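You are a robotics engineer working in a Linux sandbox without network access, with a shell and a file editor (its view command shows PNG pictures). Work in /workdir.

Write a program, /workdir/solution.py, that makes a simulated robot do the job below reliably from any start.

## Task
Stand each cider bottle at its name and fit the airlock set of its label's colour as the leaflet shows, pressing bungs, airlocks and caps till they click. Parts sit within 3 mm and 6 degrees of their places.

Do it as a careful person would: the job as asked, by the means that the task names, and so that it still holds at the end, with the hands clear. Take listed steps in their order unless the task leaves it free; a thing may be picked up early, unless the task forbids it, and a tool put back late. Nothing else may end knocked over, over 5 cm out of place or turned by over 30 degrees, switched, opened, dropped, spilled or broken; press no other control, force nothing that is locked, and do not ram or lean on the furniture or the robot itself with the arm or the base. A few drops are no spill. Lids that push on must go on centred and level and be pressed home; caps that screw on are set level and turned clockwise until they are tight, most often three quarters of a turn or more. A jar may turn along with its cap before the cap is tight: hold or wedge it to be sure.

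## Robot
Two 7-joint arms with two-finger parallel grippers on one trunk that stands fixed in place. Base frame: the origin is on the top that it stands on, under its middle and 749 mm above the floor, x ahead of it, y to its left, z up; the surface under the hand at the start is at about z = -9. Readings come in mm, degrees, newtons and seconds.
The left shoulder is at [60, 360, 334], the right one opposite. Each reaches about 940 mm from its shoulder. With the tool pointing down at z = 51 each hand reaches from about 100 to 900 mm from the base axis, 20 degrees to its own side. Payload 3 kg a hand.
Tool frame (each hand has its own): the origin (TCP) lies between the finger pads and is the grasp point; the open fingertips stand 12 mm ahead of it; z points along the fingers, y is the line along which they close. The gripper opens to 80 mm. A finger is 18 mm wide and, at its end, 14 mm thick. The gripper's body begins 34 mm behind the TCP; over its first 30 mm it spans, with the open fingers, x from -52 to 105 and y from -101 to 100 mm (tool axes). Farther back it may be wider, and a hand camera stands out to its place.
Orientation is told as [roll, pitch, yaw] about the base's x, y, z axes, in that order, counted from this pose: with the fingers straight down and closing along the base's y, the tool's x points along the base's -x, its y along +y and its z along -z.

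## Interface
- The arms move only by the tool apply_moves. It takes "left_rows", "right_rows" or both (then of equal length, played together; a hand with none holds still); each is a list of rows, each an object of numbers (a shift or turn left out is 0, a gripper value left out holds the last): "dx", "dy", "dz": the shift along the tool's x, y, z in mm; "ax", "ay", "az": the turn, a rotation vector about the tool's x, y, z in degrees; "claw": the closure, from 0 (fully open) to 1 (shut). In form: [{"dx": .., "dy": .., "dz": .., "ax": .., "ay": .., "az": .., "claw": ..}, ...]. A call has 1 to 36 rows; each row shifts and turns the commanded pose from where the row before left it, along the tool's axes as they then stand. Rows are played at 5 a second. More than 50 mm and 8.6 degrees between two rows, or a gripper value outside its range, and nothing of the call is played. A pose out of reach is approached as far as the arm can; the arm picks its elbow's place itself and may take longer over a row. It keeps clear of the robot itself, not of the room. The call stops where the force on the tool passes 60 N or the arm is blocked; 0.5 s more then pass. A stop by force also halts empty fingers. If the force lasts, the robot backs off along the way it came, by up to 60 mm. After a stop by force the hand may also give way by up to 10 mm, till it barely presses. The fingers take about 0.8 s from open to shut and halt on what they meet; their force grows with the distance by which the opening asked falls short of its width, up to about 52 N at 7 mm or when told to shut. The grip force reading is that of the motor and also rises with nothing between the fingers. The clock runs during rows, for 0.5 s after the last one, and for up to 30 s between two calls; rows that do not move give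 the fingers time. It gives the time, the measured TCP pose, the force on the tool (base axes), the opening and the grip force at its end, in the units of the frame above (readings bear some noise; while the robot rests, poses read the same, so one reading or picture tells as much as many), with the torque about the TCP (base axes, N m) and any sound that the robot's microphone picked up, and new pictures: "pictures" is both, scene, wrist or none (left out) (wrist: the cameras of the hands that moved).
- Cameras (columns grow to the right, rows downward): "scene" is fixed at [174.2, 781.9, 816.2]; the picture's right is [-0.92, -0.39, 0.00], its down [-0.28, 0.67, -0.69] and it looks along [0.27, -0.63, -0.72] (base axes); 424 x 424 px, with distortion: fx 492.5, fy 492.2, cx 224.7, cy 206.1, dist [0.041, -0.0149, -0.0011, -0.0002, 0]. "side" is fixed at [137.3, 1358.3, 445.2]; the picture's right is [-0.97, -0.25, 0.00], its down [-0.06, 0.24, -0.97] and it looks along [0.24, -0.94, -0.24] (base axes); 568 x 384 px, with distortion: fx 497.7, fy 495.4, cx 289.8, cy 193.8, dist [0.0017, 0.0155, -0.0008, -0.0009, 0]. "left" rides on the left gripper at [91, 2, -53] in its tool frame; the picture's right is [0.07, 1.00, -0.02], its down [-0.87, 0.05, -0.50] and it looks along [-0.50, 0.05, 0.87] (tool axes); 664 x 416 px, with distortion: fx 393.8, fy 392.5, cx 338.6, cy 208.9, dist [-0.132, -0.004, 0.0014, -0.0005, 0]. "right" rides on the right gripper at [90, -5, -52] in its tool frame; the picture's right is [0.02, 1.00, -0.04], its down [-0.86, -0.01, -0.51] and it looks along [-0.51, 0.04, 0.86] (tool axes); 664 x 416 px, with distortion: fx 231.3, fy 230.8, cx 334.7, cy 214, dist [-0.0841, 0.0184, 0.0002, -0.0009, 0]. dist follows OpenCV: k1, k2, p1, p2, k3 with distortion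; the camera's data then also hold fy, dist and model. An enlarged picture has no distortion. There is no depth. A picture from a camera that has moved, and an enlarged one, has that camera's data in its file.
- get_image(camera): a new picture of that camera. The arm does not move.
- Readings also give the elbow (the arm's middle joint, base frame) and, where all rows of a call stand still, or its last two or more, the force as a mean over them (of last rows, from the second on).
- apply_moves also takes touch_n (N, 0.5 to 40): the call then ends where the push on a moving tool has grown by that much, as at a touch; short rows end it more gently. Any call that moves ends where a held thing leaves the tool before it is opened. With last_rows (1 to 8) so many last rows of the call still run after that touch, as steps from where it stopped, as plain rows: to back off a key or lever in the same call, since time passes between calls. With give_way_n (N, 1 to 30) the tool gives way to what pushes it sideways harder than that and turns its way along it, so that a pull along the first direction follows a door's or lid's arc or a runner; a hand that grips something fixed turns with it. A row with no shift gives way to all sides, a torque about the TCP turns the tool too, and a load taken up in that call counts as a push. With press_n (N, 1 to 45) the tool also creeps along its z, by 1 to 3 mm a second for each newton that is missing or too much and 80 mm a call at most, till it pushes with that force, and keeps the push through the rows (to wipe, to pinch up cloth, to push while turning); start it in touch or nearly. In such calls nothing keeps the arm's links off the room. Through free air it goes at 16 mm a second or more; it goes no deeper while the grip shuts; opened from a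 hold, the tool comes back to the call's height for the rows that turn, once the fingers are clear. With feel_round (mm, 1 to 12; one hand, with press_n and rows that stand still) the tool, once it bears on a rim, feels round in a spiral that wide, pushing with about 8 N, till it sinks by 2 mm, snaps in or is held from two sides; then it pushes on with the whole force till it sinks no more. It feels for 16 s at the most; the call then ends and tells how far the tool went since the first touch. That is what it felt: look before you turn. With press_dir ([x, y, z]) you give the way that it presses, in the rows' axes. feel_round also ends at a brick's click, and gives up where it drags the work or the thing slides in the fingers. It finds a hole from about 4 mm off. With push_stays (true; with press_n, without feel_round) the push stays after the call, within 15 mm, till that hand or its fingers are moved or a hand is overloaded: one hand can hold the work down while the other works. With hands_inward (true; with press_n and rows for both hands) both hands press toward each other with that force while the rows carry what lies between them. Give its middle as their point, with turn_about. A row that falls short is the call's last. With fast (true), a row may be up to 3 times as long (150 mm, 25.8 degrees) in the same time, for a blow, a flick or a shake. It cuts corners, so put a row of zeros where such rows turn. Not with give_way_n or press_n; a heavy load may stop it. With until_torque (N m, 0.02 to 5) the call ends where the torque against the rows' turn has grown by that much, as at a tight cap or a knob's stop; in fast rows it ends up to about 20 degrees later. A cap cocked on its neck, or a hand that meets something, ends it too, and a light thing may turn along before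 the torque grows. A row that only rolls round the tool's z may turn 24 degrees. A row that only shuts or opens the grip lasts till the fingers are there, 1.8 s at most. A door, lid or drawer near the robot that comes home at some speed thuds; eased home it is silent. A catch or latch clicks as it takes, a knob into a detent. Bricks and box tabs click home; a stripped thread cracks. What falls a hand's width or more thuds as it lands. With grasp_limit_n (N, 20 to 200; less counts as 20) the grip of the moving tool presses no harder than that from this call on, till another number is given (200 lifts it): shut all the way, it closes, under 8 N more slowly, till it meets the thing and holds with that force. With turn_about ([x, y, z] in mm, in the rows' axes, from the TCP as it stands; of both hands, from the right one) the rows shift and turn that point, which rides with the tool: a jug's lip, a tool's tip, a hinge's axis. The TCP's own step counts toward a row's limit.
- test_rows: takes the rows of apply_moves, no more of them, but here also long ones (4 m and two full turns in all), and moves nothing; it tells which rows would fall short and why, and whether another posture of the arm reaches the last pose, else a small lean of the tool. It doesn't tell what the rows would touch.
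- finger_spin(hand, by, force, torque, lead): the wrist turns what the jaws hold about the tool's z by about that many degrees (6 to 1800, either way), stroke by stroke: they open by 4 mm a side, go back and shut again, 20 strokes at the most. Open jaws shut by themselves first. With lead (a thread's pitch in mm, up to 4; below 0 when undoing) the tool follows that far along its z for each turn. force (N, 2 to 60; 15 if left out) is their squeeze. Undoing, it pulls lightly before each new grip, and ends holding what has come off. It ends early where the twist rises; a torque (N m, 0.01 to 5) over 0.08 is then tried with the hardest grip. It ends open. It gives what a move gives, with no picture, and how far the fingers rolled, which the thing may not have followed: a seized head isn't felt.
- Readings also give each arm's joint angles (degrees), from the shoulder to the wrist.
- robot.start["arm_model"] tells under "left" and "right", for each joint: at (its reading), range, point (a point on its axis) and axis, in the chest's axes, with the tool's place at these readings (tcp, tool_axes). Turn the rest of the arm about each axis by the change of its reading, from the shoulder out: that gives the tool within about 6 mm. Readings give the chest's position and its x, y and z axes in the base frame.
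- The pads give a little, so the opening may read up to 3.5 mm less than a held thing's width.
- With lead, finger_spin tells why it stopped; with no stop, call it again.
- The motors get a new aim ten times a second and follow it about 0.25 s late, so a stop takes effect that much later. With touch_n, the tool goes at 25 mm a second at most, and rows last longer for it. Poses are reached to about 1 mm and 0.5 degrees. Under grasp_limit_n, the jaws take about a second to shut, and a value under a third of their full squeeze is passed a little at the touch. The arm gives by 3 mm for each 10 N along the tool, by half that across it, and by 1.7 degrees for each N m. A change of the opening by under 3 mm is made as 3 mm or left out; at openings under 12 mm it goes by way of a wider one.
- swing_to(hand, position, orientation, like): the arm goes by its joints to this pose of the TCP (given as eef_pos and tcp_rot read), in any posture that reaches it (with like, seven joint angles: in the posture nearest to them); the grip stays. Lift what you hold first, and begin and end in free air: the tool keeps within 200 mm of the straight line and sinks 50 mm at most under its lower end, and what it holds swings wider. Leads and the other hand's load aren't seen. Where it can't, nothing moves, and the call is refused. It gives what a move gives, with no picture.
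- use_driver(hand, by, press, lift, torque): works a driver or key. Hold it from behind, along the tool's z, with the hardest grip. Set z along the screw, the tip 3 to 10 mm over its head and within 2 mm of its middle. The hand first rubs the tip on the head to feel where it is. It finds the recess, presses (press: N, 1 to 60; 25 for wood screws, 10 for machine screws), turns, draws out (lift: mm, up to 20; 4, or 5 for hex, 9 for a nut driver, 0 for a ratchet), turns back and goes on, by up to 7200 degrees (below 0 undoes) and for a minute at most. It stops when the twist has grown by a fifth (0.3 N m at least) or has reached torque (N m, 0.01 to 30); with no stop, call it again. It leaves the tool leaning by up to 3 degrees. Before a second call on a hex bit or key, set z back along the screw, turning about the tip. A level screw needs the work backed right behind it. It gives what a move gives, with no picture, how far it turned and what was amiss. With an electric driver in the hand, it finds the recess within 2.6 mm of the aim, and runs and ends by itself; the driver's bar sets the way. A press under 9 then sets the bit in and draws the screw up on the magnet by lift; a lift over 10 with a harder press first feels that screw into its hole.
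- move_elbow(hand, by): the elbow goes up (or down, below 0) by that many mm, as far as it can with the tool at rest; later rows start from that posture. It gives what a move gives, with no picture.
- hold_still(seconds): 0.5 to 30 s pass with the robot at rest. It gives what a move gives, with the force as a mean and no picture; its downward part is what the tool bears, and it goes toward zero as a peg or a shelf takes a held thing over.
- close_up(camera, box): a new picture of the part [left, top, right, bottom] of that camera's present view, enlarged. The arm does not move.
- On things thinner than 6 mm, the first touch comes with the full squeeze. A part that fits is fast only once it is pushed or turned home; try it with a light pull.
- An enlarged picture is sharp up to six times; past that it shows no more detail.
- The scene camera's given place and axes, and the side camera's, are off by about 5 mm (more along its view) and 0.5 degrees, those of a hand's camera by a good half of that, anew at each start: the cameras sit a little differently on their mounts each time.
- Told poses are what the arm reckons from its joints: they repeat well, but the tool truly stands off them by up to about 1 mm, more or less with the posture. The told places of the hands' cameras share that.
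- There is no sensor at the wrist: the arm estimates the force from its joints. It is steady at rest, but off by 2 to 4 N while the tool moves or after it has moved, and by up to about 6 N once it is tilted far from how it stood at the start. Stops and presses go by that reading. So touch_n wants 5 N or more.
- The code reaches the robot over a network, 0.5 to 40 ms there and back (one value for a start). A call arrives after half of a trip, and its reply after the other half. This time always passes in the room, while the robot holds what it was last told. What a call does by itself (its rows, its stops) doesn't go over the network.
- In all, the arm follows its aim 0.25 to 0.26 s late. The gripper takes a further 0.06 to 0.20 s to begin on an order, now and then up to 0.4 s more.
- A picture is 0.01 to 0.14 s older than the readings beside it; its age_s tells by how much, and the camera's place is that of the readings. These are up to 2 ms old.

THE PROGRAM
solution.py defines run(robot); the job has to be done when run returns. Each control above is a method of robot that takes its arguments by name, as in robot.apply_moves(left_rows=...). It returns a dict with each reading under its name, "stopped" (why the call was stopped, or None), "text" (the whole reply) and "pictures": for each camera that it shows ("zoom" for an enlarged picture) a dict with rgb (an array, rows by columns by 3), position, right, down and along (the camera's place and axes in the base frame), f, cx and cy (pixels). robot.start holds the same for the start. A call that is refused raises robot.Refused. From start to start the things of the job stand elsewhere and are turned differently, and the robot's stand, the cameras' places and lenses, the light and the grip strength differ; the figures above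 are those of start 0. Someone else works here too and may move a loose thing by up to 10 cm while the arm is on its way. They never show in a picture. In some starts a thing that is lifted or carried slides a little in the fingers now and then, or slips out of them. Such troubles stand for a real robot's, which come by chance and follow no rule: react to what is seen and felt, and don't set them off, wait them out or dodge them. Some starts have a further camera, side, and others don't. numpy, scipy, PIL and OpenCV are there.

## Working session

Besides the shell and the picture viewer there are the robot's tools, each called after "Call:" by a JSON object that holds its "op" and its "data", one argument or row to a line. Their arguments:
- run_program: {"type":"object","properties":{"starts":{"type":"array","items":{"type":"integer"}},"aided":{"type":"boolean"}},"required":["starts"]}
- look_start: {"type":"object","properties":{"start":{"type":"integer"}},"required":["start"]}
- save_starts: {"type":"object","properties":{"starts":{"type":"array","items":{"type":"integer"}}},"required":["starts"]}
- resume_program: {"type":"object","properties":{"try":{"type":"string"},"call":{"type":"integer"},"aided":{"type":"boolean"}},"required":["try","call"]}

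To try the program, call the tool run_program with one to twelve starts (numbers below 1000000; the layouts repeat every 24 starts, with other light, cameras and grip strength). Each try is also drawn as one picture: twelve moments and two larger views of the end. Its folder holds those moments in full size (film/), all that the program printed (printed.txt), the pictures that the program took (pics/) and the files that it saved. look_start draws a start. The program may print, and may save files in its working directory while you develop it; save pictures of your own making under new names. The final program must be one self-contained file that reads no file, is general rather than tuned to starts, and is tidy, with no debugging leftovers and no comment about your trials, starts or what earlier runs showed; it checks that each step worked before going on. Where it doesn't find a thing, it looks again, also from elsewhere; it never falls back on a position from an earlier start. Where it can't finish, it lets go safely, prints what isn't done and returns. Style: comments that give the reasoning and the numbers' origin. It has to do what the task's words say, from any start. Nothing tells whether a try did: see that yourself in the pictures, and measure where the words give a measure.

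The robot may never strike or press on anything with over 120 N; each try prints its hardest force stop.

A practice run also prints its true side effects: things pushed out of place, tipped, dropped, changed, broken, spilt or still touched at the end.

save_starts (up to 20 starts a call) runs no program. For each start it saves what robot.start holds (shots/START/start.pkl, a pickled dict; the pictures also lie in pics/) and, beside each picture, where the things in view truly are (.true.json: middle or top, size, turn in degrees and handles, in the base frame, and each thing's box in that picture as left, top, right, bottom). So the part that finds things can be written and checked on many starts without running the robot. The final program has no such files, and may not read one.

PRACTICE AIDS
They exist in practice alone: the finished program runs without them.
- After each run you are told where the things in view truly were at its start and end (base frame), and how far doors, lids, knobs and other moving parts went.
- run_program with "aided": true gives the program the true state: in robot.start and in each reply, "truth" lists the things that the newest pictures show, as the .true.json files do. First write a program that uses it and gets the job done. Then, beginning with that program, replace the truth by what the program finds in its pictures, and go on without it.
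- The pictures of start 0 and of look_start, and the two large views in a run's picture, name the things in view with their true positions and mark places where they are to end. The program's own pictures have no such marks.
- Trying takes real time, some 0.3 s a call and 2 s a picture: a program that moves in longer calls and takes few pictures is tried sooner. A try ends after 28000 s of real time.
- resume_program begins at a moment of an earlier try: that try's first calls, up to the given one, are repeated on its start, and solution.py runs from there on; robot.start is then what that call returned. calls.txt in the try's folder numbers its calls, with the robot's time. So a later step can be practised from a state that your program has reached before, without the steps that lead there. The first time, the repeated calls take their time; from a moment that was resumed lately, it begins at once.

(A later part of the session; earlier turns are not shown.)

```bash
cd /workdir && cat src/60_hand* src/65_survey*
```

```text
# ---------------------------------------------------------------------------------------------
# Moving a hand
# ---------------------------------------------------------------------------------------------

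ROW_KEYS = ("dx", "dy", "dz", "ax", "ay", "az")


class Hand:
    """One hand with its arm and camera: readings, clearances, and moves that keep clear."""

    def __init__(self, name, robot, room):
        self.name, self.robot, self.room = name, robot, room
        self.arm = Arm(robot.start["arm_model"][name], np.array(robot.start["chest position"]))
        self.side = np.sign(self.arm.points[0, 1])
        self.other = None
        self.load = None  # the part in the fingers, in the tool's frame
        self.heard = ""
        self.random = np.random.default_rng(0)
        self.read(robot.start)
        self.told_camera = Picture.of(robot.start["pictures"][name]).carried(-self.axes.T @ self.place, self.axes.T)
        self.camera_error = np.zeros(6)
        # It waits high up on its own side, out of the other arm's way and view.
        outward = turn(UP, 60 * self.side)
        place, axes = self.arm.points[0] + outward @ (420, 0, 130), outward @ FINGERS_DOWN
        postures = self.arm.solve(place[None], axes[None])[1]
        self.parked = postures[self.arm.awkwardness(postures).argmin()]

    def read(self, reply):
        self.place = np.array(reply[self.name + "_eef_pos"], float)
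        self.axes = Rotation.from_euler("xyz", reply[self.name + "_tcp_rot"], degrees=True).as_matrix() @ FINGERS_DOWN
        self.posture = np.array(reply[self.name + "_joint angles"], float)
        self.force = np.array(reply[self.name + "_force"], float)
        self.opening = reply[self.name + "_width"]

    def call(self, control, **arguments):
        reply = getattr(self.robot, control)(**arguments)
        if self.name + "_eef_pos" in reply:
            self.read(reply)
            self.other.read(reply)
        self.heard += str(reply.get("heard") or "")
        return reply

    # ----- seeing

    @property
    def camera(self):
        """The calibrated camera in the tool's frame."""
        return self.told_camera.corrected(self.camera_error)

    def body(self, posture=None):
        """Centres and radii of the spheres of hand and arm, as they stand or in the given posture."""
        (place,), (axes,), (links,) = self.arm.forward(np.array([self.posture if posture is None else posture]))
        centres, radii = hand_spheres(self.opening)
        return np.vstack([place + centres @ axes.T, links]), np.concatenate([radii, self.arm.radii])

    def look(self, points=None):
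        """A picture from this hand's camera: whole, or enlarged round the given points."""
        if points is None:
            data = self.call("get_image", camera=self.name)["pictures"][self.name]
        else:
            camera = self.camera.carried(self.place, self.axes)
            pixels = camera.project(points)
            low, high = np.maximum(pixels.min(0), 0), np.minimum(pixels.max(0), camera.size)
            if (high - low < 8).any():
                raise Trouble("the place is out of the camera's view")
            half = np.maximum(high - low, camera.size / 6) / 2  # sharp up to six times
            middle = np.clip((low + high) / 2, half, camera.size - half)
            box = [int(v) for v in np.concatenate([middle - half, middle + half]).round()]
            data = self.call("close_up", camera=self.name, box=box)["pictures"]["zoom"]
        picture = Picture.of(data).corrected(self.camera_error)
        picture.hidden = picture.cover(*self.body()) | picture.cover(*self.other.body())
        return picture

    def viewpoints(self, target, eyes, rolls):
        """Tool poses that aim the camera at the target from each eye, at each roll about its axis."""
        frames = np.array([frame_along(unit(target - eye)) for eye in eyes])
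        axes = (frames[:, None] @ turn(UP, np.asarray(rolls, float)) @ self.camera.axes.T).reshape(-1, 3, 3)
        return np.repeat(eyes, len(rolls), 0) - axes @ self.camera.position, axes

    # ----- clearances

    def hand_gaps(self, places, axes, opening, skip=()):
        """For each tool pose, the hand's distance from everything but the table and the skipped parts."""
        centres, radii = hand_spheres(opening)
        return self.room.gaps(places[:, None] + centres @ inverse(axes), radii, skip).min(1)

    def arm_gaps(self, postures, other_posture=None):
        """For each posture, the links' distance from the room and the whole arm's from the robot."""
        places, axes, links = self.arm.forward(postures)
        moving = self.arm.carriers >= 2
        gap = self.room.gaps(links[:, moving], self.arm.radii[moving]).min(1)
        gap = np.minimum(gap, (links[..., 2] - self.arm.radii).min(1) - self.room.table)
        centres, radii = HAND_BODY[26:, :3], HAND_BODY[26:, 3] + 8
        centres, radii = np.vstack([centres, [(0, -35, -15), (0, 35, -15)]]), np.append(radii, (38, 38))
        hand = places[:, None] + centres @ inverse(axes)
        whole, radii = np.concatenate([links, hand], 1), np.append(self.arm.radii, radii)
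        upper, lower = slice(0, 5), slice(12, None)  # shoulder and upper arm; wrist and hand
        to_own = np.linalg.norm(whole[:, lower, None] - whole[:, None, upper], axis=-1)
        gap = np.minimum(gap, (to_own - radii[lower, None] - radii[upper]).min((1, 2)))
        others, other_radii = self.other.body(other_posture)
        to_other = (cdist(whole.reshape(-1, 3), others[46:]) - other_radii[46:] - 25).min(1).reshape(whole.shape[:2])
        return np.minimum(gap, (to_other - radii).min(1))

    def travel_gaps(self, postures):
        """For each posture, the least distance of arm, hand and load from anything."""
        places, axes, _ = self.arm.forward(postures)
        centres, radii = hand_spheres(self.opening)
        if self.load:
            centres, radii = (np.concatenate(pair) for pair in zip((centres, radii), self.load.spheres()))
        spheres = places[:, None] + centres @ inverse(axes)
        gap = np.minimum(self.room.gaps(spheres, radii), spheres[..., 2] - radii - self.room.table).min(1)
        if self.load and self.load.kind == "bottle":  # open and full to its shoulder: keep it upright
            gap[angle_between(axes @ self.load.axis, UP) > 15] = -FAR
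        return np.minimum(gap, self.arm_gaps(postures))

    def reach(self, places, axes):
        """For each tool pose, the easiest clear posture and its cost (infinite where there is none)."""
        best, costs = np.tile(self.posture, (len(places), 1)), np.full(len(places), np.inf)
        pose, postures = self.arm.solve(places, axes)
        cost = self.arm.awkwardness(postures)
        # Clearances are the slow part: find them only for every third of each pose's easiest postures.
        order = np.lexsort((cost, pose))
        rank = np.arange(len(order)) - np.searchsorted(pose[order], pose[order])
        order = order[(rank % 3 == 0) & (rank < 15)]
        if len(order):
            pose, postures, gap = pose[order], postures[order], self.arm_gaps(postures[order], self.other.parked)
            cost = np.where(gap > 10, cost[order] + 2 * np.exp((10 - gap.clip(10)) / 8), np.inf)
            order = np.argsort(-cost)
            best[pose[order]], costs[pose[order]] = postures[order], cost[order]
        return best, costs

    # ----- long moves, by the joints

    def route(self, goal):
        """Postures that lead to the goal on straight lines in the joints, clear of everything."""
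        start = self.posture
        margin = min(18.0, self.travel_gaps(np.array([start, goal])).min() - 1.5)

        def passable(a, b):
            steps = int(np.abs((b - a) * (1, 1, 1, 1, 0.5, 0.5, 0.3)).sum() / 2.5) + 3
            line = np.linspace(a, b, steps)
            return all(self.travel_gaps(part).min() >= margin for part in (line[steps // 2 % 6::6], line))

        def length(*postures):
            return np.linalg.norm(np.diff(postures, axis=0), axis=1).sum()

        if passable(start, goal):
            return [goal]
        from_start, to_goal = [], []
        for spread in (0, 12, 25, 45, 45):
            # Ways lead over things: try raised points of the direct line, then ever wilder ones.
            vias = start + self.random.uniform(-0.1, 1.1, (60, 1)).clip(0, 1) * (goal - start)
            vias += self.random.normal(0, spread, vias.shape)
            places, axes, _ = self.arm.forward(vias)
            places[:, 2] += self.random.uniform(30, 280, len(vias))
            if self.load and self.load.kind == "bottle":
                leaning = axes @ self.load.axis
                axes = from_rotvec(unit(np.cross(leaning, UP)) * angle_between(leaning, UP)[:, None]) @ axes
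            vias = self.arm.follow(vias, places, axes, rounds=6)
            vias = vias[self.arm.allowed(vias, 5) & (vias[:, 3] > 45) & (self.travel_gaps(vias) > 20)]
            for via in sorted(vias, key=lambda via: length(start, via, goal))[:25]:
                first, second = passable(start, via), passable(via, goal)
                if first and second:
                    return [via, goal]
                from_start += [via] * first
                to_goal += [via] * second
            pairs = sorted(((a, b) for a in from_start for b in to_goal), key=lambda ab: length(start, *ab, goal))
            for a, b in pairs[:40]:
                if passable(a, b):
                    return [a, b, goal]
        raise Trouble("there is no clear way for the arm")

    def swing(self, goal):
        for posture in self.route(goal):
            line = np.linspace(self.posture, posture, 25)
            places, axes, _ = self.arm.forward(line)
            at, to = 0, 24
            while at < 24:
                # swing_to keeps to the line in the joints only within its own bounds (200 and 50 mm),
                # and refuses some postures near the robot. Then go half as far, in the end by rows.
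                astray = np.linalg.norm(places[at:to + 1] - np.linspace(places[at], places[to], to - at + 1), axis=1)
                sag = min(places[at, 2], places[to, 2]) - places[at:to + 1, 2].min()
                if astray.max() > 140 or sag > 30 or not self.swing_to(line[to], places[to], axes[to]):
                    if to - at > 1 and np.abs(line[to] - line[at]).max() > 25:
                        to = (at + to) // 2
                        continue
                    self.move(places[to], axes[to], step=30)
                if np.linalg.norm(self.place - places[to]) > 8:
                    raise Trouble("the arm did not get where it was sent")
                at, to = to, 24

    def swing_to(self, posture, place, axes):
        orientation = Rotation.from_matrix(axes @ FINGERS_DOWN).as_euler("xyz", degrees=True)
        try:
            self.call("swing_to", hand=self.name, position=place.tolist(), orientation=orientation.tolist(),
                      like=posture.tolist())
        except self.robot.Refused:
            return False
        return True

    def go(self, places, axes, extra=0.0):
        """Swing to the best of these tool poses that is clear and within reach; give its number."""
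        postures, costs = self.reach(places, axes)
        costs = costs + extra + np.abs(postures - self.posture).max(1) / 200
        for i in np.argsort(costs)[:np.isfinite(costs).sum()]:
            if self.travel_gaps(postures[i][None])[0] > 15:
                self.swing(postures[i])
                return i
        raise Trouble("no such pose is clear and within reach")

    @property
    def is_parked(self):
        return np.abs(self.posture - self.parked).max() < 10

    def park(self):
        if not self.is_parked:
            self.swing(self.parked)

    # ----- short moves, by rows

    def rows_to(self, place, axes, step):
        rotation = to_rotvec(self.axes.T @ axes)
        count = int(min(34, max(np.linalg.norm(place - self.place) / step, np.linalg.norm(rotation) / 8) + 1))
        frames = self.axes @ from_rotvec(np.arange(count)[:, None] * rotation / count)
        shifts = inverse(frames) @ (place - self.place) / count
        return [dict(zip(ROW_KEYS, np.append(shift, rotation / count).tolist())) for shift in shifts]

    def play(self, rows, **options):
        return self.call("apply_moves", **{self.name + "_rows": rows}, **options)

    def move(self, place, axes=None, step=20.0, **options):
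        """A straight move of the TCP; gives the reason if it was stopped."""
        return self.play(self.rows_to(place, self.axes if axes is None else axes, step), **options)["stopped"]

    def rise(self, by):
        """Straight up. After a push the commanded pose lies deeper than the hand, which takes a second move."""
        goal = self.place + by * UP
        for _ in range(2):
            if goal[2] - self.place[2] > 3:
                self.move(goal, step=12)

    def rest(self):
        """Let the arm settle: a picture is up to 0.14 s older than the pose that comes with it."""
        self.call("hold_still", seconds=0.5)

    def open(self, width):
        self.play([{"claw": float(np.clip(1 - width / FULL_OPENING, 0, 1))}])


# ---------------------------------------------------------------------------------------------
# Looking round before the work
# ---------------------------------------------------------------------------------------------

# For the left camera: x, y and how far ahead it looks. The first four are near the robot and show
# the tall things before the hand flies over them; with the last two they cover its half of the table.
SURVEY_STATIONS = ((270, 140, 400), (200, 150, 0), (210, 500, 0), (280, 440, 400), (500, 480, 0), (500, 160, 0))
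SURVEY_HEIGHT = 530.0


def survey(hands):
    """Look at the whole table: its points by stereo, and views as (hand number, picture)."""
    maps, views = [], []
    for number, hand in enumerate(hands):
        hand.other.park()
        for x, y, ahead in SURVEY_STATIONS:
            below = np.array([x, y * hand.side, 0.0])
            try:
                hand.go(*hand.viewpoints(below + (ahead + 1) * X, [below + SURVEY_HEIGHT * UP], (-90, 90)))
            except Trouble:
                continue  # the stations overlap, so the others see most of it
            hand.rest()
            first = hand.look()
            hand.move(hand.place + first.axes @ (35, 35, 0))  # aslant, so that the table's grain can be matched
            hand.rest()
            maps.append(depth_map(first, hand.look()))
            views.append((number, first))
            if not ahead:
                views.append((number, hand.look(below + np.outer((-230, 230), X + Y))))
    return agreed_points(maps), views


def calibration_views(hand, caddy):
    """The caddy from above, with the hand turned four ways, and aslant from four sides.

    Turning the hand turns the camera's error with it, which tells it from the caddy's place;
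    near and far views tell an error along the camera's axis from the caddy's size.
    """
    for lean, azimuth, distance in ((0, 0, 250), (0, 90, 150), (0, 180, 250), (0, 270, 150),
                                    (35, 270, 230), (35, 180, 230), (35, 90, 230), (35, 0, 230)):
        heading = turn(UP, caddy.yaw + azimuth) @ X
        places, axes = hand.viewpoints(caddy.top, caddy.top + offsets([distance], [lean], [caddy.yaw + azimuth]),
                                       range(0, 360, 15))
        try:
            hand.go(places, axes, 0 if lean else (angle_between(axes[:, :, 0] * (1, 1, 0), heading) / 25) ** 2)
        except Trouble:
            continue
        hand.rest()
        yield hand.look()


def offsets(distances, leans, azimuths):
    return np.array([turn(UP, azimuth) @ turn(Y, lean) @ UP * distance
                     for distance in distances for lean in leans for azimuth in azimuths])


def look_from(hands, target, ways, skip=(), dislike=0.0):
    """Aim a camera at the target from the easiest of these offsets with a free line of sight; gives the hand."""
    rolls = (-90, 0, 90, 180)
    sight = hands[0].room.gaps(target + np.linspace(0.15, 1, 15)[:, None] * ways[:, None], 0.0, skip).min(1)
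    dislike = np.repeat(dislike + np.maximum(30 - sight, 0) / 3, len(rolls))
    poses = {hand: hand.viewpoints(target, target + ways, rolls) for hand in hands}
    for hand in sorted(hands, key=lambda hand: np.min(hand.reach(*poses[hand])[1] + dislike) + hand.is_parked):
        try:
            hand.other.park()
            hand.go(*poses[hand], dislike)
        except Trouble:
            continue
        hand.rest()
        return hand
    raise Trouble("no camera can be brought to look there")


CIDERS = {"green": "APPLE", "yellow": "PEAR", "red": "CHERRY"}  # what the label of each colour says


def plate_points(caddy, side, well):
    """Points of the caddy's long face under a well, laid out as a picture of it from outside."""
    along, down = np.meshgrid(np.arange(-48, 48, 0.4), np.arange(0, CADDY_SIZE[2], 0.4))
    across = np.full(down.shape, side * CADDY_SIZE[1] / 2)
    return caddy.at(np.stack([well * WELL_PITCH - side * along, across, -down], -1))


def word_shape(ink):
    """Lettering stretched to a standard box and blurred, so that the typeface hardly matters."""
    rows, columns = (np.nonzero(ink.mean(axis) > 0.15 * ink.mean(axis).max())[0] for axis in (1, 0))
    if len(rows) < 5 or len(columns) < 5:
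        return np.zeros(96 * 20)
    box = cv2.resize(ink[rows[0]:rows[-1] + 1, columns[0]:columns[-1] + 1], (96, 20), interpolation=cv2.INTER_AREA)
    return unit((ndimage.gaussian_filter(box, 1.5) - box.mean()).ravel())


def read_plate(picture, points):
    """How much the plate at these points looks like each cider's name, from -1 to 1."""
    pixels = picture.project(points)
    face = sample(picture.rgb, pixels).min(-1).astype(np.float32)
    paper = ndimage.grey_closing(face, (3, 25)).max(0)
    # The plate leaves 6 mm of wood at its sides and 4 mm above and below; it is white, the wood dark.
    inner = np.s_[14:-14, 20:-20]
    if not picture.shows(pixels).all() or np.median(face[inner]) < 1.5 * np.median(face[:, :8]) + 10:
        return np.zeros(len(CIDERS))
    seen = word_shape(np.clip(0.8 - face / (paper + 1), 0, 0.5)[inner])
    return np.array([seen @ word_shape(cv2.putText(np.zeros((80, 400)), name, (10, 65), cv2.FONT_HERSHEY_SIMPLEX,
                                                   2, 1, 8)) for name in CIDERS.values()])


def read_names(hands, caddy, pictures):
    """For each label's colour, the number of the well (-1, 0 or 1) whose plate bears that cider's name."""
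    plates = {(side, well): plate_points(caddy, side, well) for side in (-1, 1) for well in (-1, 0, 1)}
    readings = {plate: np.zeros(3) for plate in plates}

    def read(picture):
        for (side, well), points in plates.items():
            if unit(picture.position - points[0, 0]) @ caddy.axes[:, 1] * side > 0.15:
                readings[side, well] = max(readings[side, well], read_plate(picture, points), key=max)

    def clarity(side):
        return sum(readings[side, well].max() for well in (-1, 0, 1))

    for picture in pictures:
        read(picture)
    note("plates", None, {k: v.round(2).tolist() for k, v in readings.items() if v.any()})
    # Only one side has plates. Those that the pictures so far leave in doubt get a look of their own.
    for side in sorted((-1, 1), key=clarity, reverse=True):
        for well in (0, -1, 1):
            if np.diff(np.sort(readings[side, well]))[-1] < 0.3:
                points = plates[side, well].reshape(-1, 3)
                ways = offsets((210, 330), (20, 35, 50), caddy.yaw + 90 * side + np.arange(-60, 61, 20))
                aslant = 1 - unit(ways) @ caddy.axes[:, 1] * side
                with suppress(Trouble):
                    read(look_from(hands, points.mean(0), ways, [caddy], 20 * aslant).look(points * 1.5 - points.mean(0) / 2))
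        if clarity(side) > 1:
            note("plates", None, {k: v.round(2).tolist() for k, v in readings.items() if v.any()})
            wells, names = linear_sum_assignment([-readings[side, well] for well in (-1, 0, 1)])
            return {list(CIDERS)[name]: well - 1 for well, name in zip(wells, names)}
    raise Trouble("the names on the caddy cannot be read")
```

```bash
cd /workdir && cat src/70_plan* src/80_job* dev/common.py dev/log.py tools/build.py tools/lg.sh
```

```text
# ---------------------------------------------------------------------------------------------
# Choosing how to hold a part and from which side to come
# ---------------------------------------------------------------------------------------------

HOVER = 50.0  # the hand comes straight down from this height, from which its camera sees the spot

# For each kind: (the TCP's depth under the part's top, its tilts against the fingers, a cost).
# The tips reach 12 mm further: they stay above the bottle's lip when they hold a bung by its flange,
# above the cup's rim with a bell deep in it, and above the table with a cap. An airlock that lies
# is taken at a slant, half of the quarter turn that stands it up.
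GRIPS = {
    "bottle": [(6, (0, -15, 15, -30, 30), 0)],
    "bung": [(-2.5, (0, -20, 20, -35, 35), 0)],
    "airlock": [(18, (0, -20, 20, -45, 45, -60, 60), 0)],
    "bell": [(-3, (0, -20, 20, -35, 35), 0)],
    "cap": [(-2.5, (0, -15, 15, -30, 30), 0)],
}


def grips(part):
    """The ways of holding the part: (the part in the tool's frame, a cost)."""
    for depth, tilts, cost in GRIPS[part.kind]:
        for tilt in tilts:
            axis = turn(Y, tilt) @ -UP
            yield replace(part, foot=-axis * (part.length - depth), axis=axis), cost + abs(tilt) / 8


def grip_width(held):
    """The part's width between the pads, which reach from 5 mm behind the TCP to the tips."""
    middle = (3.5 * UP - held.foot) @ held.axis
    return 2 * held.radius_at(middle + np.linspace(-8, 8, 9)).max()


@dataclass
class Station:
    """Where a hand works on a part, and its arm's posture while it hovers above that."""
    cost: float
    hand: "Hand" = None
    place: np.ndarray = None
    axes: np.ndarray = None
    posture: np.ndarray = None
    opening: float = 0.0


def find_station(hand, part, held, opening, skip):
    """The best of the poses all round the part's axis in which it lies in the hand as held does."""
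    axes = frame_along(part.axis) @ turn(UP, np.arange(0, 360, 10.0)) @ frame_along(held.axis).T
    axes = axes[(np.abs(axes[:, 2, 1]) < 0.12) & (axes[:, 2, 2] < 0.05)]  # closing level, not from below
    places = part.foot - axes @ held.foot
    centres, radii = hand_spheres(opening)
    spheres = places[:, None] + centres @ inverse(axes)
    gap = np.min([hand.room.gaps(spheres + rise * UP, radii, skip) for rise in (0, 12, 28, HOVER)], 0)
    gap[:, FINGER_SPHERES:] = np.minimum(gap, spheres[..., 2] - radii - hand.room.table)[:, FINGER_SPHERES:] - 2
    gap = gap.min(1)
    places, axes, gap = places[gap > 1], axes[gap > 1], gap[gap > 1]
    if not len(gap):
        return Station(np.inf)
    above, cost = hand.reach(places + HOVER * UP, axes)
    below = hand.arm.follow(hand.arm.follow(above, places + HOVER / 2 * UP, axes), places - 10 * UP, axes)
    possible = hand.arm.allowed(below, 4) & (below[:, 3] > 40) & (hand.arm_gaps(below, hand.other.parked) > 0)
    cost = np.where(possible, np.maximum(cost, hand.arm.awkwardness(below)) + 8 * np.exp(-gap / 5), np.inf)
    best = cost.argmin()
    return Station(cost[best], hand, places[best], axes[best], above[best], opening)


def plan_transfer(hands, part, goal, support):
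    """The best way to take the part to the goal in one grip: cost, the grip and both stations."""
    best = (np.inf, None, None, None)
    for held, cost in sorted(grips(part), key=lambda grip: grip[1]):
        for hand in hands:
            if cost < best[0] - 1:  # the stations' own costs come to 1 at the very least
                take = find_station(hand, part, held, grip_width(held) + 12, [part])
                if cost + take.cost < best[0]:
                    leave = find_station(hand, goal, held, grip_width(held) + 10, [part] + support)
                    if cost + take.cost + leave.cost < best[0]:
                        best = (cost + take.cost + leave.cost, held, take, leave)
    return best


def pose_for(part, held, axes):
    """The tool's pose, turned as little as can be from these axes, in which held comes to lie on part."""
    axis = axes @ held.axis
    axes = from_rotvec(unit(np.cross(axis, part.axis)) * angle_between(axis, part.axis)) @ axes
    return part.foot - axes @ held.foot, axes


# ---------------------------------------------------------------------------------------------
# The job
# ---------------------------------------------------------------------------------------------

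STEPS = ("bottle", "bung", "airlock", "bell", "cap")  # in the leaflet's order
CLICKING = ("bung", "airlock", "cap")
GRIP_FORCES = {"bottle": 200, "bung": 25, "airlock": 30, "bell": 20, "cap": 25}


class Job:
    def __init__(self, robot):
        self.room = Room()
        self.hands = left, right = Hand("left", robot, self.room), Hand("right", robot, self.room)
        left.other, right.other = right, left
        self.wells = {}
        self.stacks = {colour: [] for colour in COLOURS}

    def look_round(self):
        room = self.room
        for hand in self.hands:
            hand.move(np.append(hand.place[:2], 420), step=40)
            hand.open(0)
        points, views = survey(self.hands)
        room.map_table(points)
        room.caddy, _ = find_block(room, [picture for _, picture in views], CADDY_SIZE, 0.97)
        room.map_clutter(points)
        near = []
        for number in (1, 0):
            self.hands[number].other.park()
            near += [(number, picture) for picture in calibration_views(self.hands[number], room.caddy)]
        room.caddy, errors, agreement = calibrate(room.caddy, near)
        note("calibrated", None, room.caddy, errors, agreement, len(near))
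        room.table = room.caddy.at(-CADDY_SIZE * UP)[2]
        for hand, error in zip(self.hands, errors):
            hand.camera_error = error
        pictures = [picture.corrected(errors[number]) for number, picture in views]
        near = [picture.corrected(errors[number]) for number, picture in near]
        scale = room.caddy.scale
        room.rack, agreement = find_block(room, pictures, RACK_SIZE, scale)
        note("rack", None, room.rack, agreement)
        for kinds in (("bottle",), CLICKING, ("bell",)):
            wanted = [Part(kind, "white" if kind == "bell" else colour, -1000 * UP, UP, scale)
                      for kind in kinds for colour in COLOURS]
            room.parts += wanted
            found = find_parts(room, pictures, wanted, WORKPLACE, 0.15)
            note("found", None, [(str(part), round(found.get(part, 0), 2), part.middle.round()) for part in wanted])
        room.map_clutter(points)
        self.wells = read_names(self.hands, room.caddy, near)

    def measure(self, hand, part, reach=9):
        picture = hand.look(part.surroundings(10))
        _, pose = best_match([part], [picture], reach)
        pose, agreement = fit_part(pose, [picture], np.diag([3, 3, 0.6]), 5 * UP[None])
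        score = contrast(pose, [picture])[0]
        note("measure", (picture, replace(part), pose), str(part), pose.middle - part.middle, round(score, 2), round(agreement, 2))
        if score < 0.15 or agreement < 0.3:
            raise Trouble(f"the {part} is not where it was")
        part.foot, part.axis = pose.foot, pose.axis

    def look_for(self, part):
        pictures = []
        for azimuth in (180, 60, 300):
            hand = look_from(self.hands, part.middle, offsets(330, (15, 30), azimuth + np.arange(-40, 41, 20)), [part])
            pictures.append(hand.look(part.surroundings(120)))
            found = find_parts(self.room, pictures, [part], part.middle[:2] + [[-160], [160]], 0.4)
            note("look_for", (pictures[-1], replace(part)), str(part), list(found.values()), part.middle)
            if found:
                return

    def seat(self, part, colour):
        below = [other for other in self.stacks[colour] if other.kind != "bell" and other is not part]
        mouth = below[-1].top if below else self.room.caddy.at(self.wells[colour] * WELL_PITCH * X)
        return replace(part, foot=mouth - SUNK[part.kind] * part.scale * UP, axis=UP)

    def hover(self, station):
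        hand = station.hand
        hand.other.park()
        if not hand.load:
            hand.open(station.opening)
        hand.swing(station.posture)
        hand.rest()
        return hand

    def take(self, part, held, station):
        hand = self.hover(station)
        self.measure(hand, part)
        place, axes = pose_for(part, held, station.axes)
        hand.move(place + HOVER * UP, axes)
        hand.move(place, axes, step=8, touch_n=12)
        if hand.place[2] > place[2] + 2:
            raise Trouble(f"the hand met something on its way down to the {part}")
        hand.play([{"claw": 1}], grasp_limit_n=GRIP_FORCES[part.kind])
        load = part.seen_from(hand.place, hand.axes)
        hand.load = replace(load, foot=load.foot * (1, 0, 1), axis=unit(load.axis * (1, 0, 1)))
        self.room.parts.remove(part)
        hand.rise(HOVER)
        hand.rest()
        self.check_load(hand)

    def check_load(self, hand):
        expected = hand.load.carried(hand.place, hand.axes)
        picture = hand.look(expected.surroundings(8))
        pose, agreement = fit_part(expected, [picture], np.diag([2, 0.6, 2]) @ hand.axes.T, 3 * hand.axes[None, :, 1])
        note("load", (picture, expected, pose, hand.place, hand.axes, hand.opening), str(pose), (pose.foot - expected.foot) @ hand.axes, round(angle_between(pose.axis, expected.axis), 1), round(agreement, 2))
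        if hand.opening < 8:
            raise Trouble("slipped")

    def fit(self, part, colour):
        stack = self.stacks[colour]
        lift = (SUNK["bell"] - 23) * part.scale * UP * (part.kind == "bell")
        cost, held, take, leave = plan_transfer(self.hands, part, self.seat(part, colour).carried(lift, np.eye(3)), stack)
        if held is None:
            raise Trouble("no plan")
        note("plan", None, str(part), take.hand.name, round(cost, 1), held.axis * 10)
        self.take(part, held, take)
        hand = self.hover(leave)
        self.check_load(hand)
        below = [other for other in stack if other.kind != "bell"]
        if below:
            self.measure(hand, below[-1], 3)
        else:
            caddy, agreement = fit_block(self.room.caddy, [picture := hand.look()], (5, 3, 2))
            note("caddy", (picture, caddy), caddy.top - self.room.caddy.top, round(agreement, 2))
        goal = self.seat(part, colour)
        place, axes = pose_for(goal.carried(lift, np.eye(3)), hand.load, leave.axes)
        hand.heard = ""
        hand.move(place + (min(SUNK[part.kind], 24) + 6) * UP, axes, step=8)
        hand.move(place - 5 * UP * (part.kind != "bell"), axes, step=3, touch_n=8)
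        note("touch", None, hand.place - place)
        pushed = 0
        while part.kind in CLICKING and "snap" not in hand.heard and hand.force[2] < 44 and -3 < hand.place[2] - place[2] < 4 and pushed < 40:
            hand.move(hand.place - 4 * UP, step=2)
            pushed += 4
        if pushed:
            hand.move(hand.place + (pushed - 2) * UP, step=8)
        hand.open(leave.opening)
        hand.load = None
        part.foot, part.axis, part.fitted = goal.foot, UP, True
        self.room.parts.append(part)
        stack.append(part)
        hand.rise(HOVER)
        hand.rest()
        try:
            self.measure(hand, part, 3)
        except Trouble:
            pass
        note("done", None, str(part), hand.heard)

    def work(self):
        self.look_round()
        for kind in STEPS:
            for colour in COLOURS:
                if len(self.stacks[colour]) < STEPS.index(kind):
                    continue
                part = next(p for p in self.room.parts if p.kind == kind and p.colour in (colour, "white") and not p.fitted)
                for _ in range(3):
                    try:
                        self.fit(part, colour)
                        break
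                    except Trouble as trouble:
                        note("TROUBLE", None, trouble)
                        if str(trouble) == "no plan":
                            break
                        for hand in self.hands:
                            if hand.load:
                                hand.load = None
                                self.room.parts.append(part)
                            if not hand.is_parked:
                                hand.rise(HOVER)
                        self.look_for(part)


def run(robot):
    Job(robot).work()

import pickle,time,builtins,os
LOG=open('log.txt','w')
def print(*a): builtins.print(*a,file=LOG,flush=True)
np.set_printoptions(precision=1,suppress=True,linewidth=200)
def pack(p):
    d=dict(p.__dict__);d['rgb']=cv2.imencode('.png',d['rgb'])[1];d['hidden']=cv2.imencode('.png',d['hidden'].astype(np.uint8))[1];return d
COL={'apple':'green','pear':'yellow','cherry':'red'}
def truth_parts(th,s):
    parts=[]
    for t in th:
        n=t['name'];w=n.split()
        if n.endswith('cider bottle'): kind,col='bottle',COL[w[0]]
        elif w[-1] in('bung','cap','airlock'): kind,col=w[-1],w[0]
        elif w[-1]=='bell': kind,col='bell','white'
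        else: continue
        ax=turn(UP,t['yaw'])@turn(Y,-t.get('tilt',0))@UP
        p=Part(kind,col,np.zeros(3),ax,s);p.foot=np.array(t['centre'])-ax*p.length/2;parts.append(p)
    return parts
NOTES=[];STATE={'n':0,'truth':[]}
def small(x):
    if isinstance(x,Picture): return ('Picture',pack(x))
    if isinstance(x,Part): return ('Part',dict(x.__dict__))
    if isinstance(x,Block): return ('Block',dict(x.__dict__))
    if isinstance(x,(tuple,list)): return [small(v) for v in x]
    return x
def note(tag,data,*text):
    extra=''
    if tag in('measure','load') and STATE['truth']:
        p=data[2];c=[q for q in truth_parts(STATE['truth'],p.scale) if str(q)==str(p)]
        if c:
            q=min(c,key=lambda q:np.linalg.norm(q.middle-p.middle));extra=f'| err {p.middle-q.middle} prior {data[1].middle-q.middle} tilt {angle_between(q.axis,UP)-angle_between(data[1].axis,UP):.0f}'
    print(f'#{len(NOTES)}',tag,*text,extra);NOTES.append((tag,small(data),STATE['truth']))
_call=Hand.call
def call(h,c,**k):
    STATE['n']+=1
    try: r=_call(h,c,**k)
    except h.robot.Refused as e:
        print('  REFUSED',STATE['n'],c,str(e)[:60],np.round(k.get('position',0)));raise
    if 'truth' in r: STATE['truth']=r['truth']
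    if c=='apply_moves' or r.get('stopped') or r.get('heard'):
        st=(r.get('stopped') or '').replace('; the commanded pose is now the measured one','').replace('the force on the tool changed by as much as was asked','TOUCH')
        print('   ',STATE['n'],c[:5],h.name[0],r['t'],h.place,'F',h.force,'w',h.opening,st,r.get('heard',''))
    return r
Hand.call=call
_survey=survey
def survey(hands):
    points,views=_survey(hands);note('survey',(points[::2].astype(np.float16),views));return points,views
_run=run
def run(robot):
    STATE['truth']=robot.start.get('truth',[]);note('start',None)
    try: _run(robot)
    finally: pickle.dump(NOTES,open('notes.pkl','wb'));print('cpu',time.process_time())
import glob,sys
s=''.join(open(f).read() for f in sorted(glob.glob('/workdir/src/*.py')))
s=s.rstrip('\n')+'\n'
open('/workdir/tools/sol.py','w').write(s)
for f in sys.argv[1:]: s+='\n\n'+open(f).read()
open('/workdir/solution.py','w').write(s)
compile(s,'solution.py','exec')
#!/bin/bash
sed -e 's/np.float64(\([^)]*\))/\1/g; s/array(\(\[[^]]*\]\))/\1/g; s/  */ /g; s/\[ /[/g; s/\. / /g; s/\.\]/]/g; s/\.,/,/g; s/stopped in row/row/; s/ (\(left\|right\) hand):/:/' runs/$1/log.txt
```

View /workdir/start0/pics/000_scene.png

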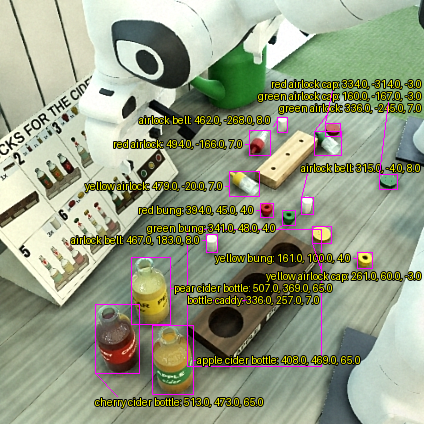

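```bash
cd /workdir && cat tools/dat.py; cat /tmp/t2.py; tools/lg.sh 012_start0 | grep -v "^ [0-9]" | cut -c1-260 | head -50; ls runs/012_start0 runs/012_start0/film; head -c 1500 runs/012_start0/printed.txt
```

```text
import sys,pickle,time;sys.path.insert(0,'/workdir/tools')
from sol import *
def unpack(d):
    d=dict(d);d['rgb']=cv2.imdecode(d['rgb'],1);d['hidden']=cv2.imdecode(d['hidden'],0)>0;return Picture(**d)
COL={'apple':'green','pear':'yellow','cherry':'red'}
def truth_things(th):
    parts=[];caddy=None;other=[]
    C=[t for t in th if 'caddy' in t['name']][0];s=C['size'][0]/300
    caddy=Block(CADDY_SIZE,np.array(C['centre'])+16*s*UP,C['yaw'],s)
    for t in th:
        n=t['name'];w=n.split()
        if n.endswith('cider bottle'): kind,col='bottle',COL[w[0]]
        elif w[-1] in('bung','cap','airlock'): kind,col=w[-1],w[0]
        elif w[-1]=='bell': kind,col='bell','white'
        else:
            if 'caddy' not in n: other.append(t)
            continue
        ax=turn(UP,t['yaw'])@turn(Y,-t.get('tilt',0))@UP
        p=Part(kind,col,np.zeros(3),ax,s);p.foot=np.array(t['centre'])-ax*p.length/2;parts.append(p)
    return caddy,parts,other
def hmap(P,cell=5):
    H=np.full((1100//cell,1700//cell),-99.)
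    i=((1000-P[:,0])/cell).astype(int);j=((850-P[:,1])/cell).astype(int);k=(i>=0)&(i<H.shape[0])&(j>=0)&(j<H.shape[1])&(P[:,2]>-60)
    np.maximum.at(H,(i[k],j[k]),P[k,2]);im=cv2.applyColorMap(np.clip((H+30)/400*255,0,255).astype(np.uint8),cv2.COLORMAP_TURBO);im[H<-90]=0;return im
def draw(pic,things,k=1,col=(255,0,255),im=None,**kw):
    if im is None: im=cv2.resize(pic.rgb[:,:,::-1],None,fx=k,fy=k,interpolation=cv2.INTER_CUBIC if k>1 else cv2.INTER_AREA)
    for t in things:
        P=t.outline(pic.position,**kw)[0];P=P[pic.depth(P)>20]
        for u in (pic.project(P)+.5)*k-.5:
            if 0<=u[0]<im.shape[1]-1 and 0<=u[1]<im.shape[0]-1: im[int(round(u[1])),int(round(u[0]))]=col
    return im
def sheet(ims,n,out='view/a.png',size=None):
    if size: ims=[cv2.resize(i,None,fx=min(size[0]/i.shape[1],size[1]/i.shape[0]),fy=min(size[0]/i.shape[1],size[1]/i.shape[0]),interpolation=cv2.INTER_AREA) for i in ims]
    h=max(i.shape[0] for i in ims);w=max(i.shape[1] for i in ims);R=(len(ims)+n-1)//n
    M=np.zeros((R*h,n*w,3),np.uint8)
    for i,im in enumerate(ims): M[i//n*h:i//n*h+im.shape[0],i%n*w:i%n*w+im.shape[1]]=im
    cv2.imwrite(out,M)
def big(x):
    if isinstance(x,(tuple,list)):
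        if len(x)==2 and isinstance(x[0],str):
            if x[0]=='Picture': return unpack(x[1])
            if x[0]=='Part': return Part(**{k:v for k,v in x[1].items() if k in Part.__dataclass_fields__})
            if x[0]=='Block': return Block(**{**x[1],'size':CADDY_SIZE if x[1]['size'][0]>250 else RACK_SIZE})
        return [big(v) for v in x]
    return x
def notes(run): return pickle.load(open(f'/workdir/runs/{run}/notes.pkl','rb'))
def label(im,t): im=np.ascontiguousarray(im);cv2.putText(im,t,(4,22),0,0.8,(255,0,255),2);return im
np.set_printoptions(precision=2,suppress=True,linewidth=200)
import sys;sys.path.insert(0,'tools')
from dat import *
import json,glob
class Rb: pass
def load(s):
    r=Rb();r.start=pickle.load(open(f'shots/{s}/start.pkl','rb'));th={}
    for f in glob.glob(f'shots/{s}/pics/*.true.json'):
        d=json.load(open(f));d=d if isinstance(d,list) else d.get('things',d)
        for t in d: th[(t['name'],tuple(t.get('centre',())))]=t
    room=Room();room.unseen=[];room.caddy,room.parts,other=truth_things(list(th.values()));room.table=room.caddy.top[2]-32*room.caddy.scale
    L=Hand('left',r,room);R=Hand('right',r,room);L.other=R;R.other=L
    return room,L,R,other
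if __name__=='__main__':
  for s in map(int,sys.argv[1:]):
    room,L,R,other=load(s);C=room.caddy;k=C.scale;t=time.time();res=[];stack={i:[] for i in range(3)}
    for kind,z in(('bottle',4),('bung',140),('airlock',146),('bell',206),('cap',220)):
        for i,col in enumerate(('green','yellow','red')):
            ps=[p for p in room.parts if p.kind==kind and not p.fitted and (p.colour==col or kind=='bell')]
            if not ps: res.append('--');continue
            p=ps[0];g=replace(p,foot=C.at(((i-1)*100,0,z-32)),axis=UP)
            c,held,a,b=plan_transfer((L,R),p,g,stack[i])
            res.append(f'{a.hand.name[0]}{c:.0f}/{angle_between(held.axis,-UP):.0f}' if held else 'INF')
            p.foot,p.axis,p.fitted=g.foot-(30*UP if kind=='bell' else 0),UP,True;stack[i].append(p)
    print(s,f'{time.time()-t:.0f}s',' '.join(res))
#0 start 
#1 survey 
 REFUSED 100 swing_to it found no way there; nothing moved [334 303 166]
 REFUSED 102 swing_to it found no way there; nothing moved [334 303 166]
#2 calibrated Block(size=[300, 100, 32], top=[335.2, 257.2, 22.8], yaw=74.59939605755757, scale=0.9732094114946648) [[-3.7 -1.1 2.7 -0.1 -0 -0 ]
 [3.4 1.8 4.6 -0.2 0.1 0 ]] 0.9886719691491925 14 
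#3 rack Block(size=[181, 60, 30], top=[403.3, -150.9, 19.9], yaw=76.13798178117186, scale=0.9732094114946648) 0.6787878787878788 
#4 found [('green bottle', 0.69, [408, 468, 65]), ('yellow bottle', 0.75, [506, 368, 65]), ('red bottle', 0.7, [510, 472, 65])] 
#5 found [('green bung', 0.72, [341, 48, 4]), ('yellow bung', 0.77, [161, 100, 4]), ('red bung', 0.71, [394, 45, 4]), ('green airlock', 0.61, [337, -246, 8]), ('yellow airlock', 0.62, [481, -19, 8]), ('red airlock', 0.72, [493, -163, 8]), ('green cap', 0.82, [
#6 found [('white bell', 0.83, [315, -4, 8]), ('white bell', 0.81, [467, 183, 8]), ('white bell', 0.8, [462, -266, 8])] 
#7 plates 9.0 0.0 
#8 plan green bottle left 3.9 [2.6 0 -9.7] 
#9 measure green bottle [-1 0.7 1.5] 0.68 0.75 | err [-1 -0.2 1.1] prior [0 -1 -0.3] tilt 0
#10 load green bottle [1 0.1 0.5] 0.5 0.76 | err [-0.9 -0 0.6] prior [-0.5 0 0.9] tilt 0
#11 load green bottle [1.5 -0.2 0.7] 0.5 0.83 | err [-0.7 0.7 0.6] prior [0.1 0.2 0.9] tilt -0
#12 caddy [-0.7 -1.3 0.2] 0.83 
#13 touch [0.1 -0.2 1.8] 
#14 measure green bottle [0.5 -1.4 0.7] 0.15 0.56 | err [-0.1 -0 0.2] prior [-0.6 1.4 -0.6] tilt 0
#15 done green bottle 
#16 plan yellow bottle left 4.5 [2.6 0 -9.7] 
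#17 measure yellow bottle [-0.1 0.8 1.9] 0.72 0.83 | err [-1.1 -0.2 1.5] prior [-1 -1 -0.3] tilt 0
#18 load yellow bottle [-0.4 0.3 0.6] 0.0 0.81 | err [-1.1 0.6 0.4] prior [-1.4 0.3 1.1] tilt 0
#19 load yellow bottle [0.4 -0.1 0.7] 0.1 0.79 | err [-1.6 0.6 0.8] prior [-1.2 0.6 1.4] tilt -0
#20 caddy [-0.1 -0 0.2] 0.66 
#21 touch [-0.3 0.3 2 ] 
#22 measure yellow bottle [-0.3 0.3 2.1] 0.1 0.67 | err [-1.1 0.6 1.5] prior [-0.8 0.2 -0.6] tilt 0
#23 done yellow bottle 
#24 plan red bottle left 4.0 [2.6 0 -9.7] 
#25 measure red bottle [1.7 1.3 1.1] 0.61 0.69 | err [-1.3 0.3 0.8] prior [-3 -1 -0.3] tilt 0
#26 load red bottle [0.2 -0.1 0.8] 0.4 0.77 | err [-1 -0.5 -0.3] prior [-0.2 0.1 0.5] tilt -0
#27 load red bottle [1.6 0.2 0.2] 0.2 0.79 | err [-2.1 0.2 0.7] prior [-0.7 0 0.5] tilt -0
#28 caddy [0.3 1.5 -0.1] 0.45 
#29 touch [0.2 0.3 1.4] 
#30 measure red bottle [-0.3 0.1 1.2] 0.05 0.5 | err [-1.2 0.2 0.7] prior [-0.9 0.1 -0.6] tilt 0
#31 done red bottle 
#32 plan green bung right 1.3 [0 0 -10] 
#33 measure green bung [-13.6 1.5 0.1] 0.0 0.13 | err [-64.6 -66.5 0.5] prior [-51 -68 0.3] tilt 0
#34 TROUBLE the green bung is not where it was 
#35 look_for green bung [0.9482804073361621] [389 115 4.3] 
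#36 plan green bung right 2.2 [0 0 -10] 
#37 measure green bung [0.7 1.8 -1.1] 0.98 0.98 | err [-2.3 0.8 -0.8] prior [-3 -1 0.3] tilt 0
#38 load green bung [-4.5 0.4 3.3] 2.7 0.26 | err [-3.3 5.7 -4 ] prior [-1.1 1.1 -0.6] tilt 0
#39 load green bung [-0.7 2.3 0.6] 4.7 0.58 | err [-2.2 -1.3 -2.2] prior [-1 0.7 -1.6] tilt 1
#40 measure green bottle [-1.6 0.2 1.1] 0.09 0.73 | err [-1.7 0.2 1.2] prior [-0.1 -0 0.2] tilt 0
#41 TROUBLE the green bottle is not where it was 
#42 look_for green bung [] [389.7 116.8 3.2] 
#43 look_for green bung [] [389.7 116.8 3.2] 
#44 look_for green bung [] [389.7 116.8 3.2] 
#45 plan green bung right 2.4 [0 0 -10] 
#46 measure green bung [-2.3 9 -0.1] 0.0 0.07 | err [-216.6 38.8 0.1] prior [-214.3 29.8 0.2] tilt 69
runs/012_start0:
calls.txt
film
film.png
log.txt
notes.pkl
pics
printed.txt
solution.py

runs/012_start0/film:
00_0s.png
01_22s.png
02_45s.png
03_62s.png
04_85s.png
05_111s.png
06_143s.png
07_191s.png
08_240s.png
09_283s.png
10_350s.png
11_417s.png
```

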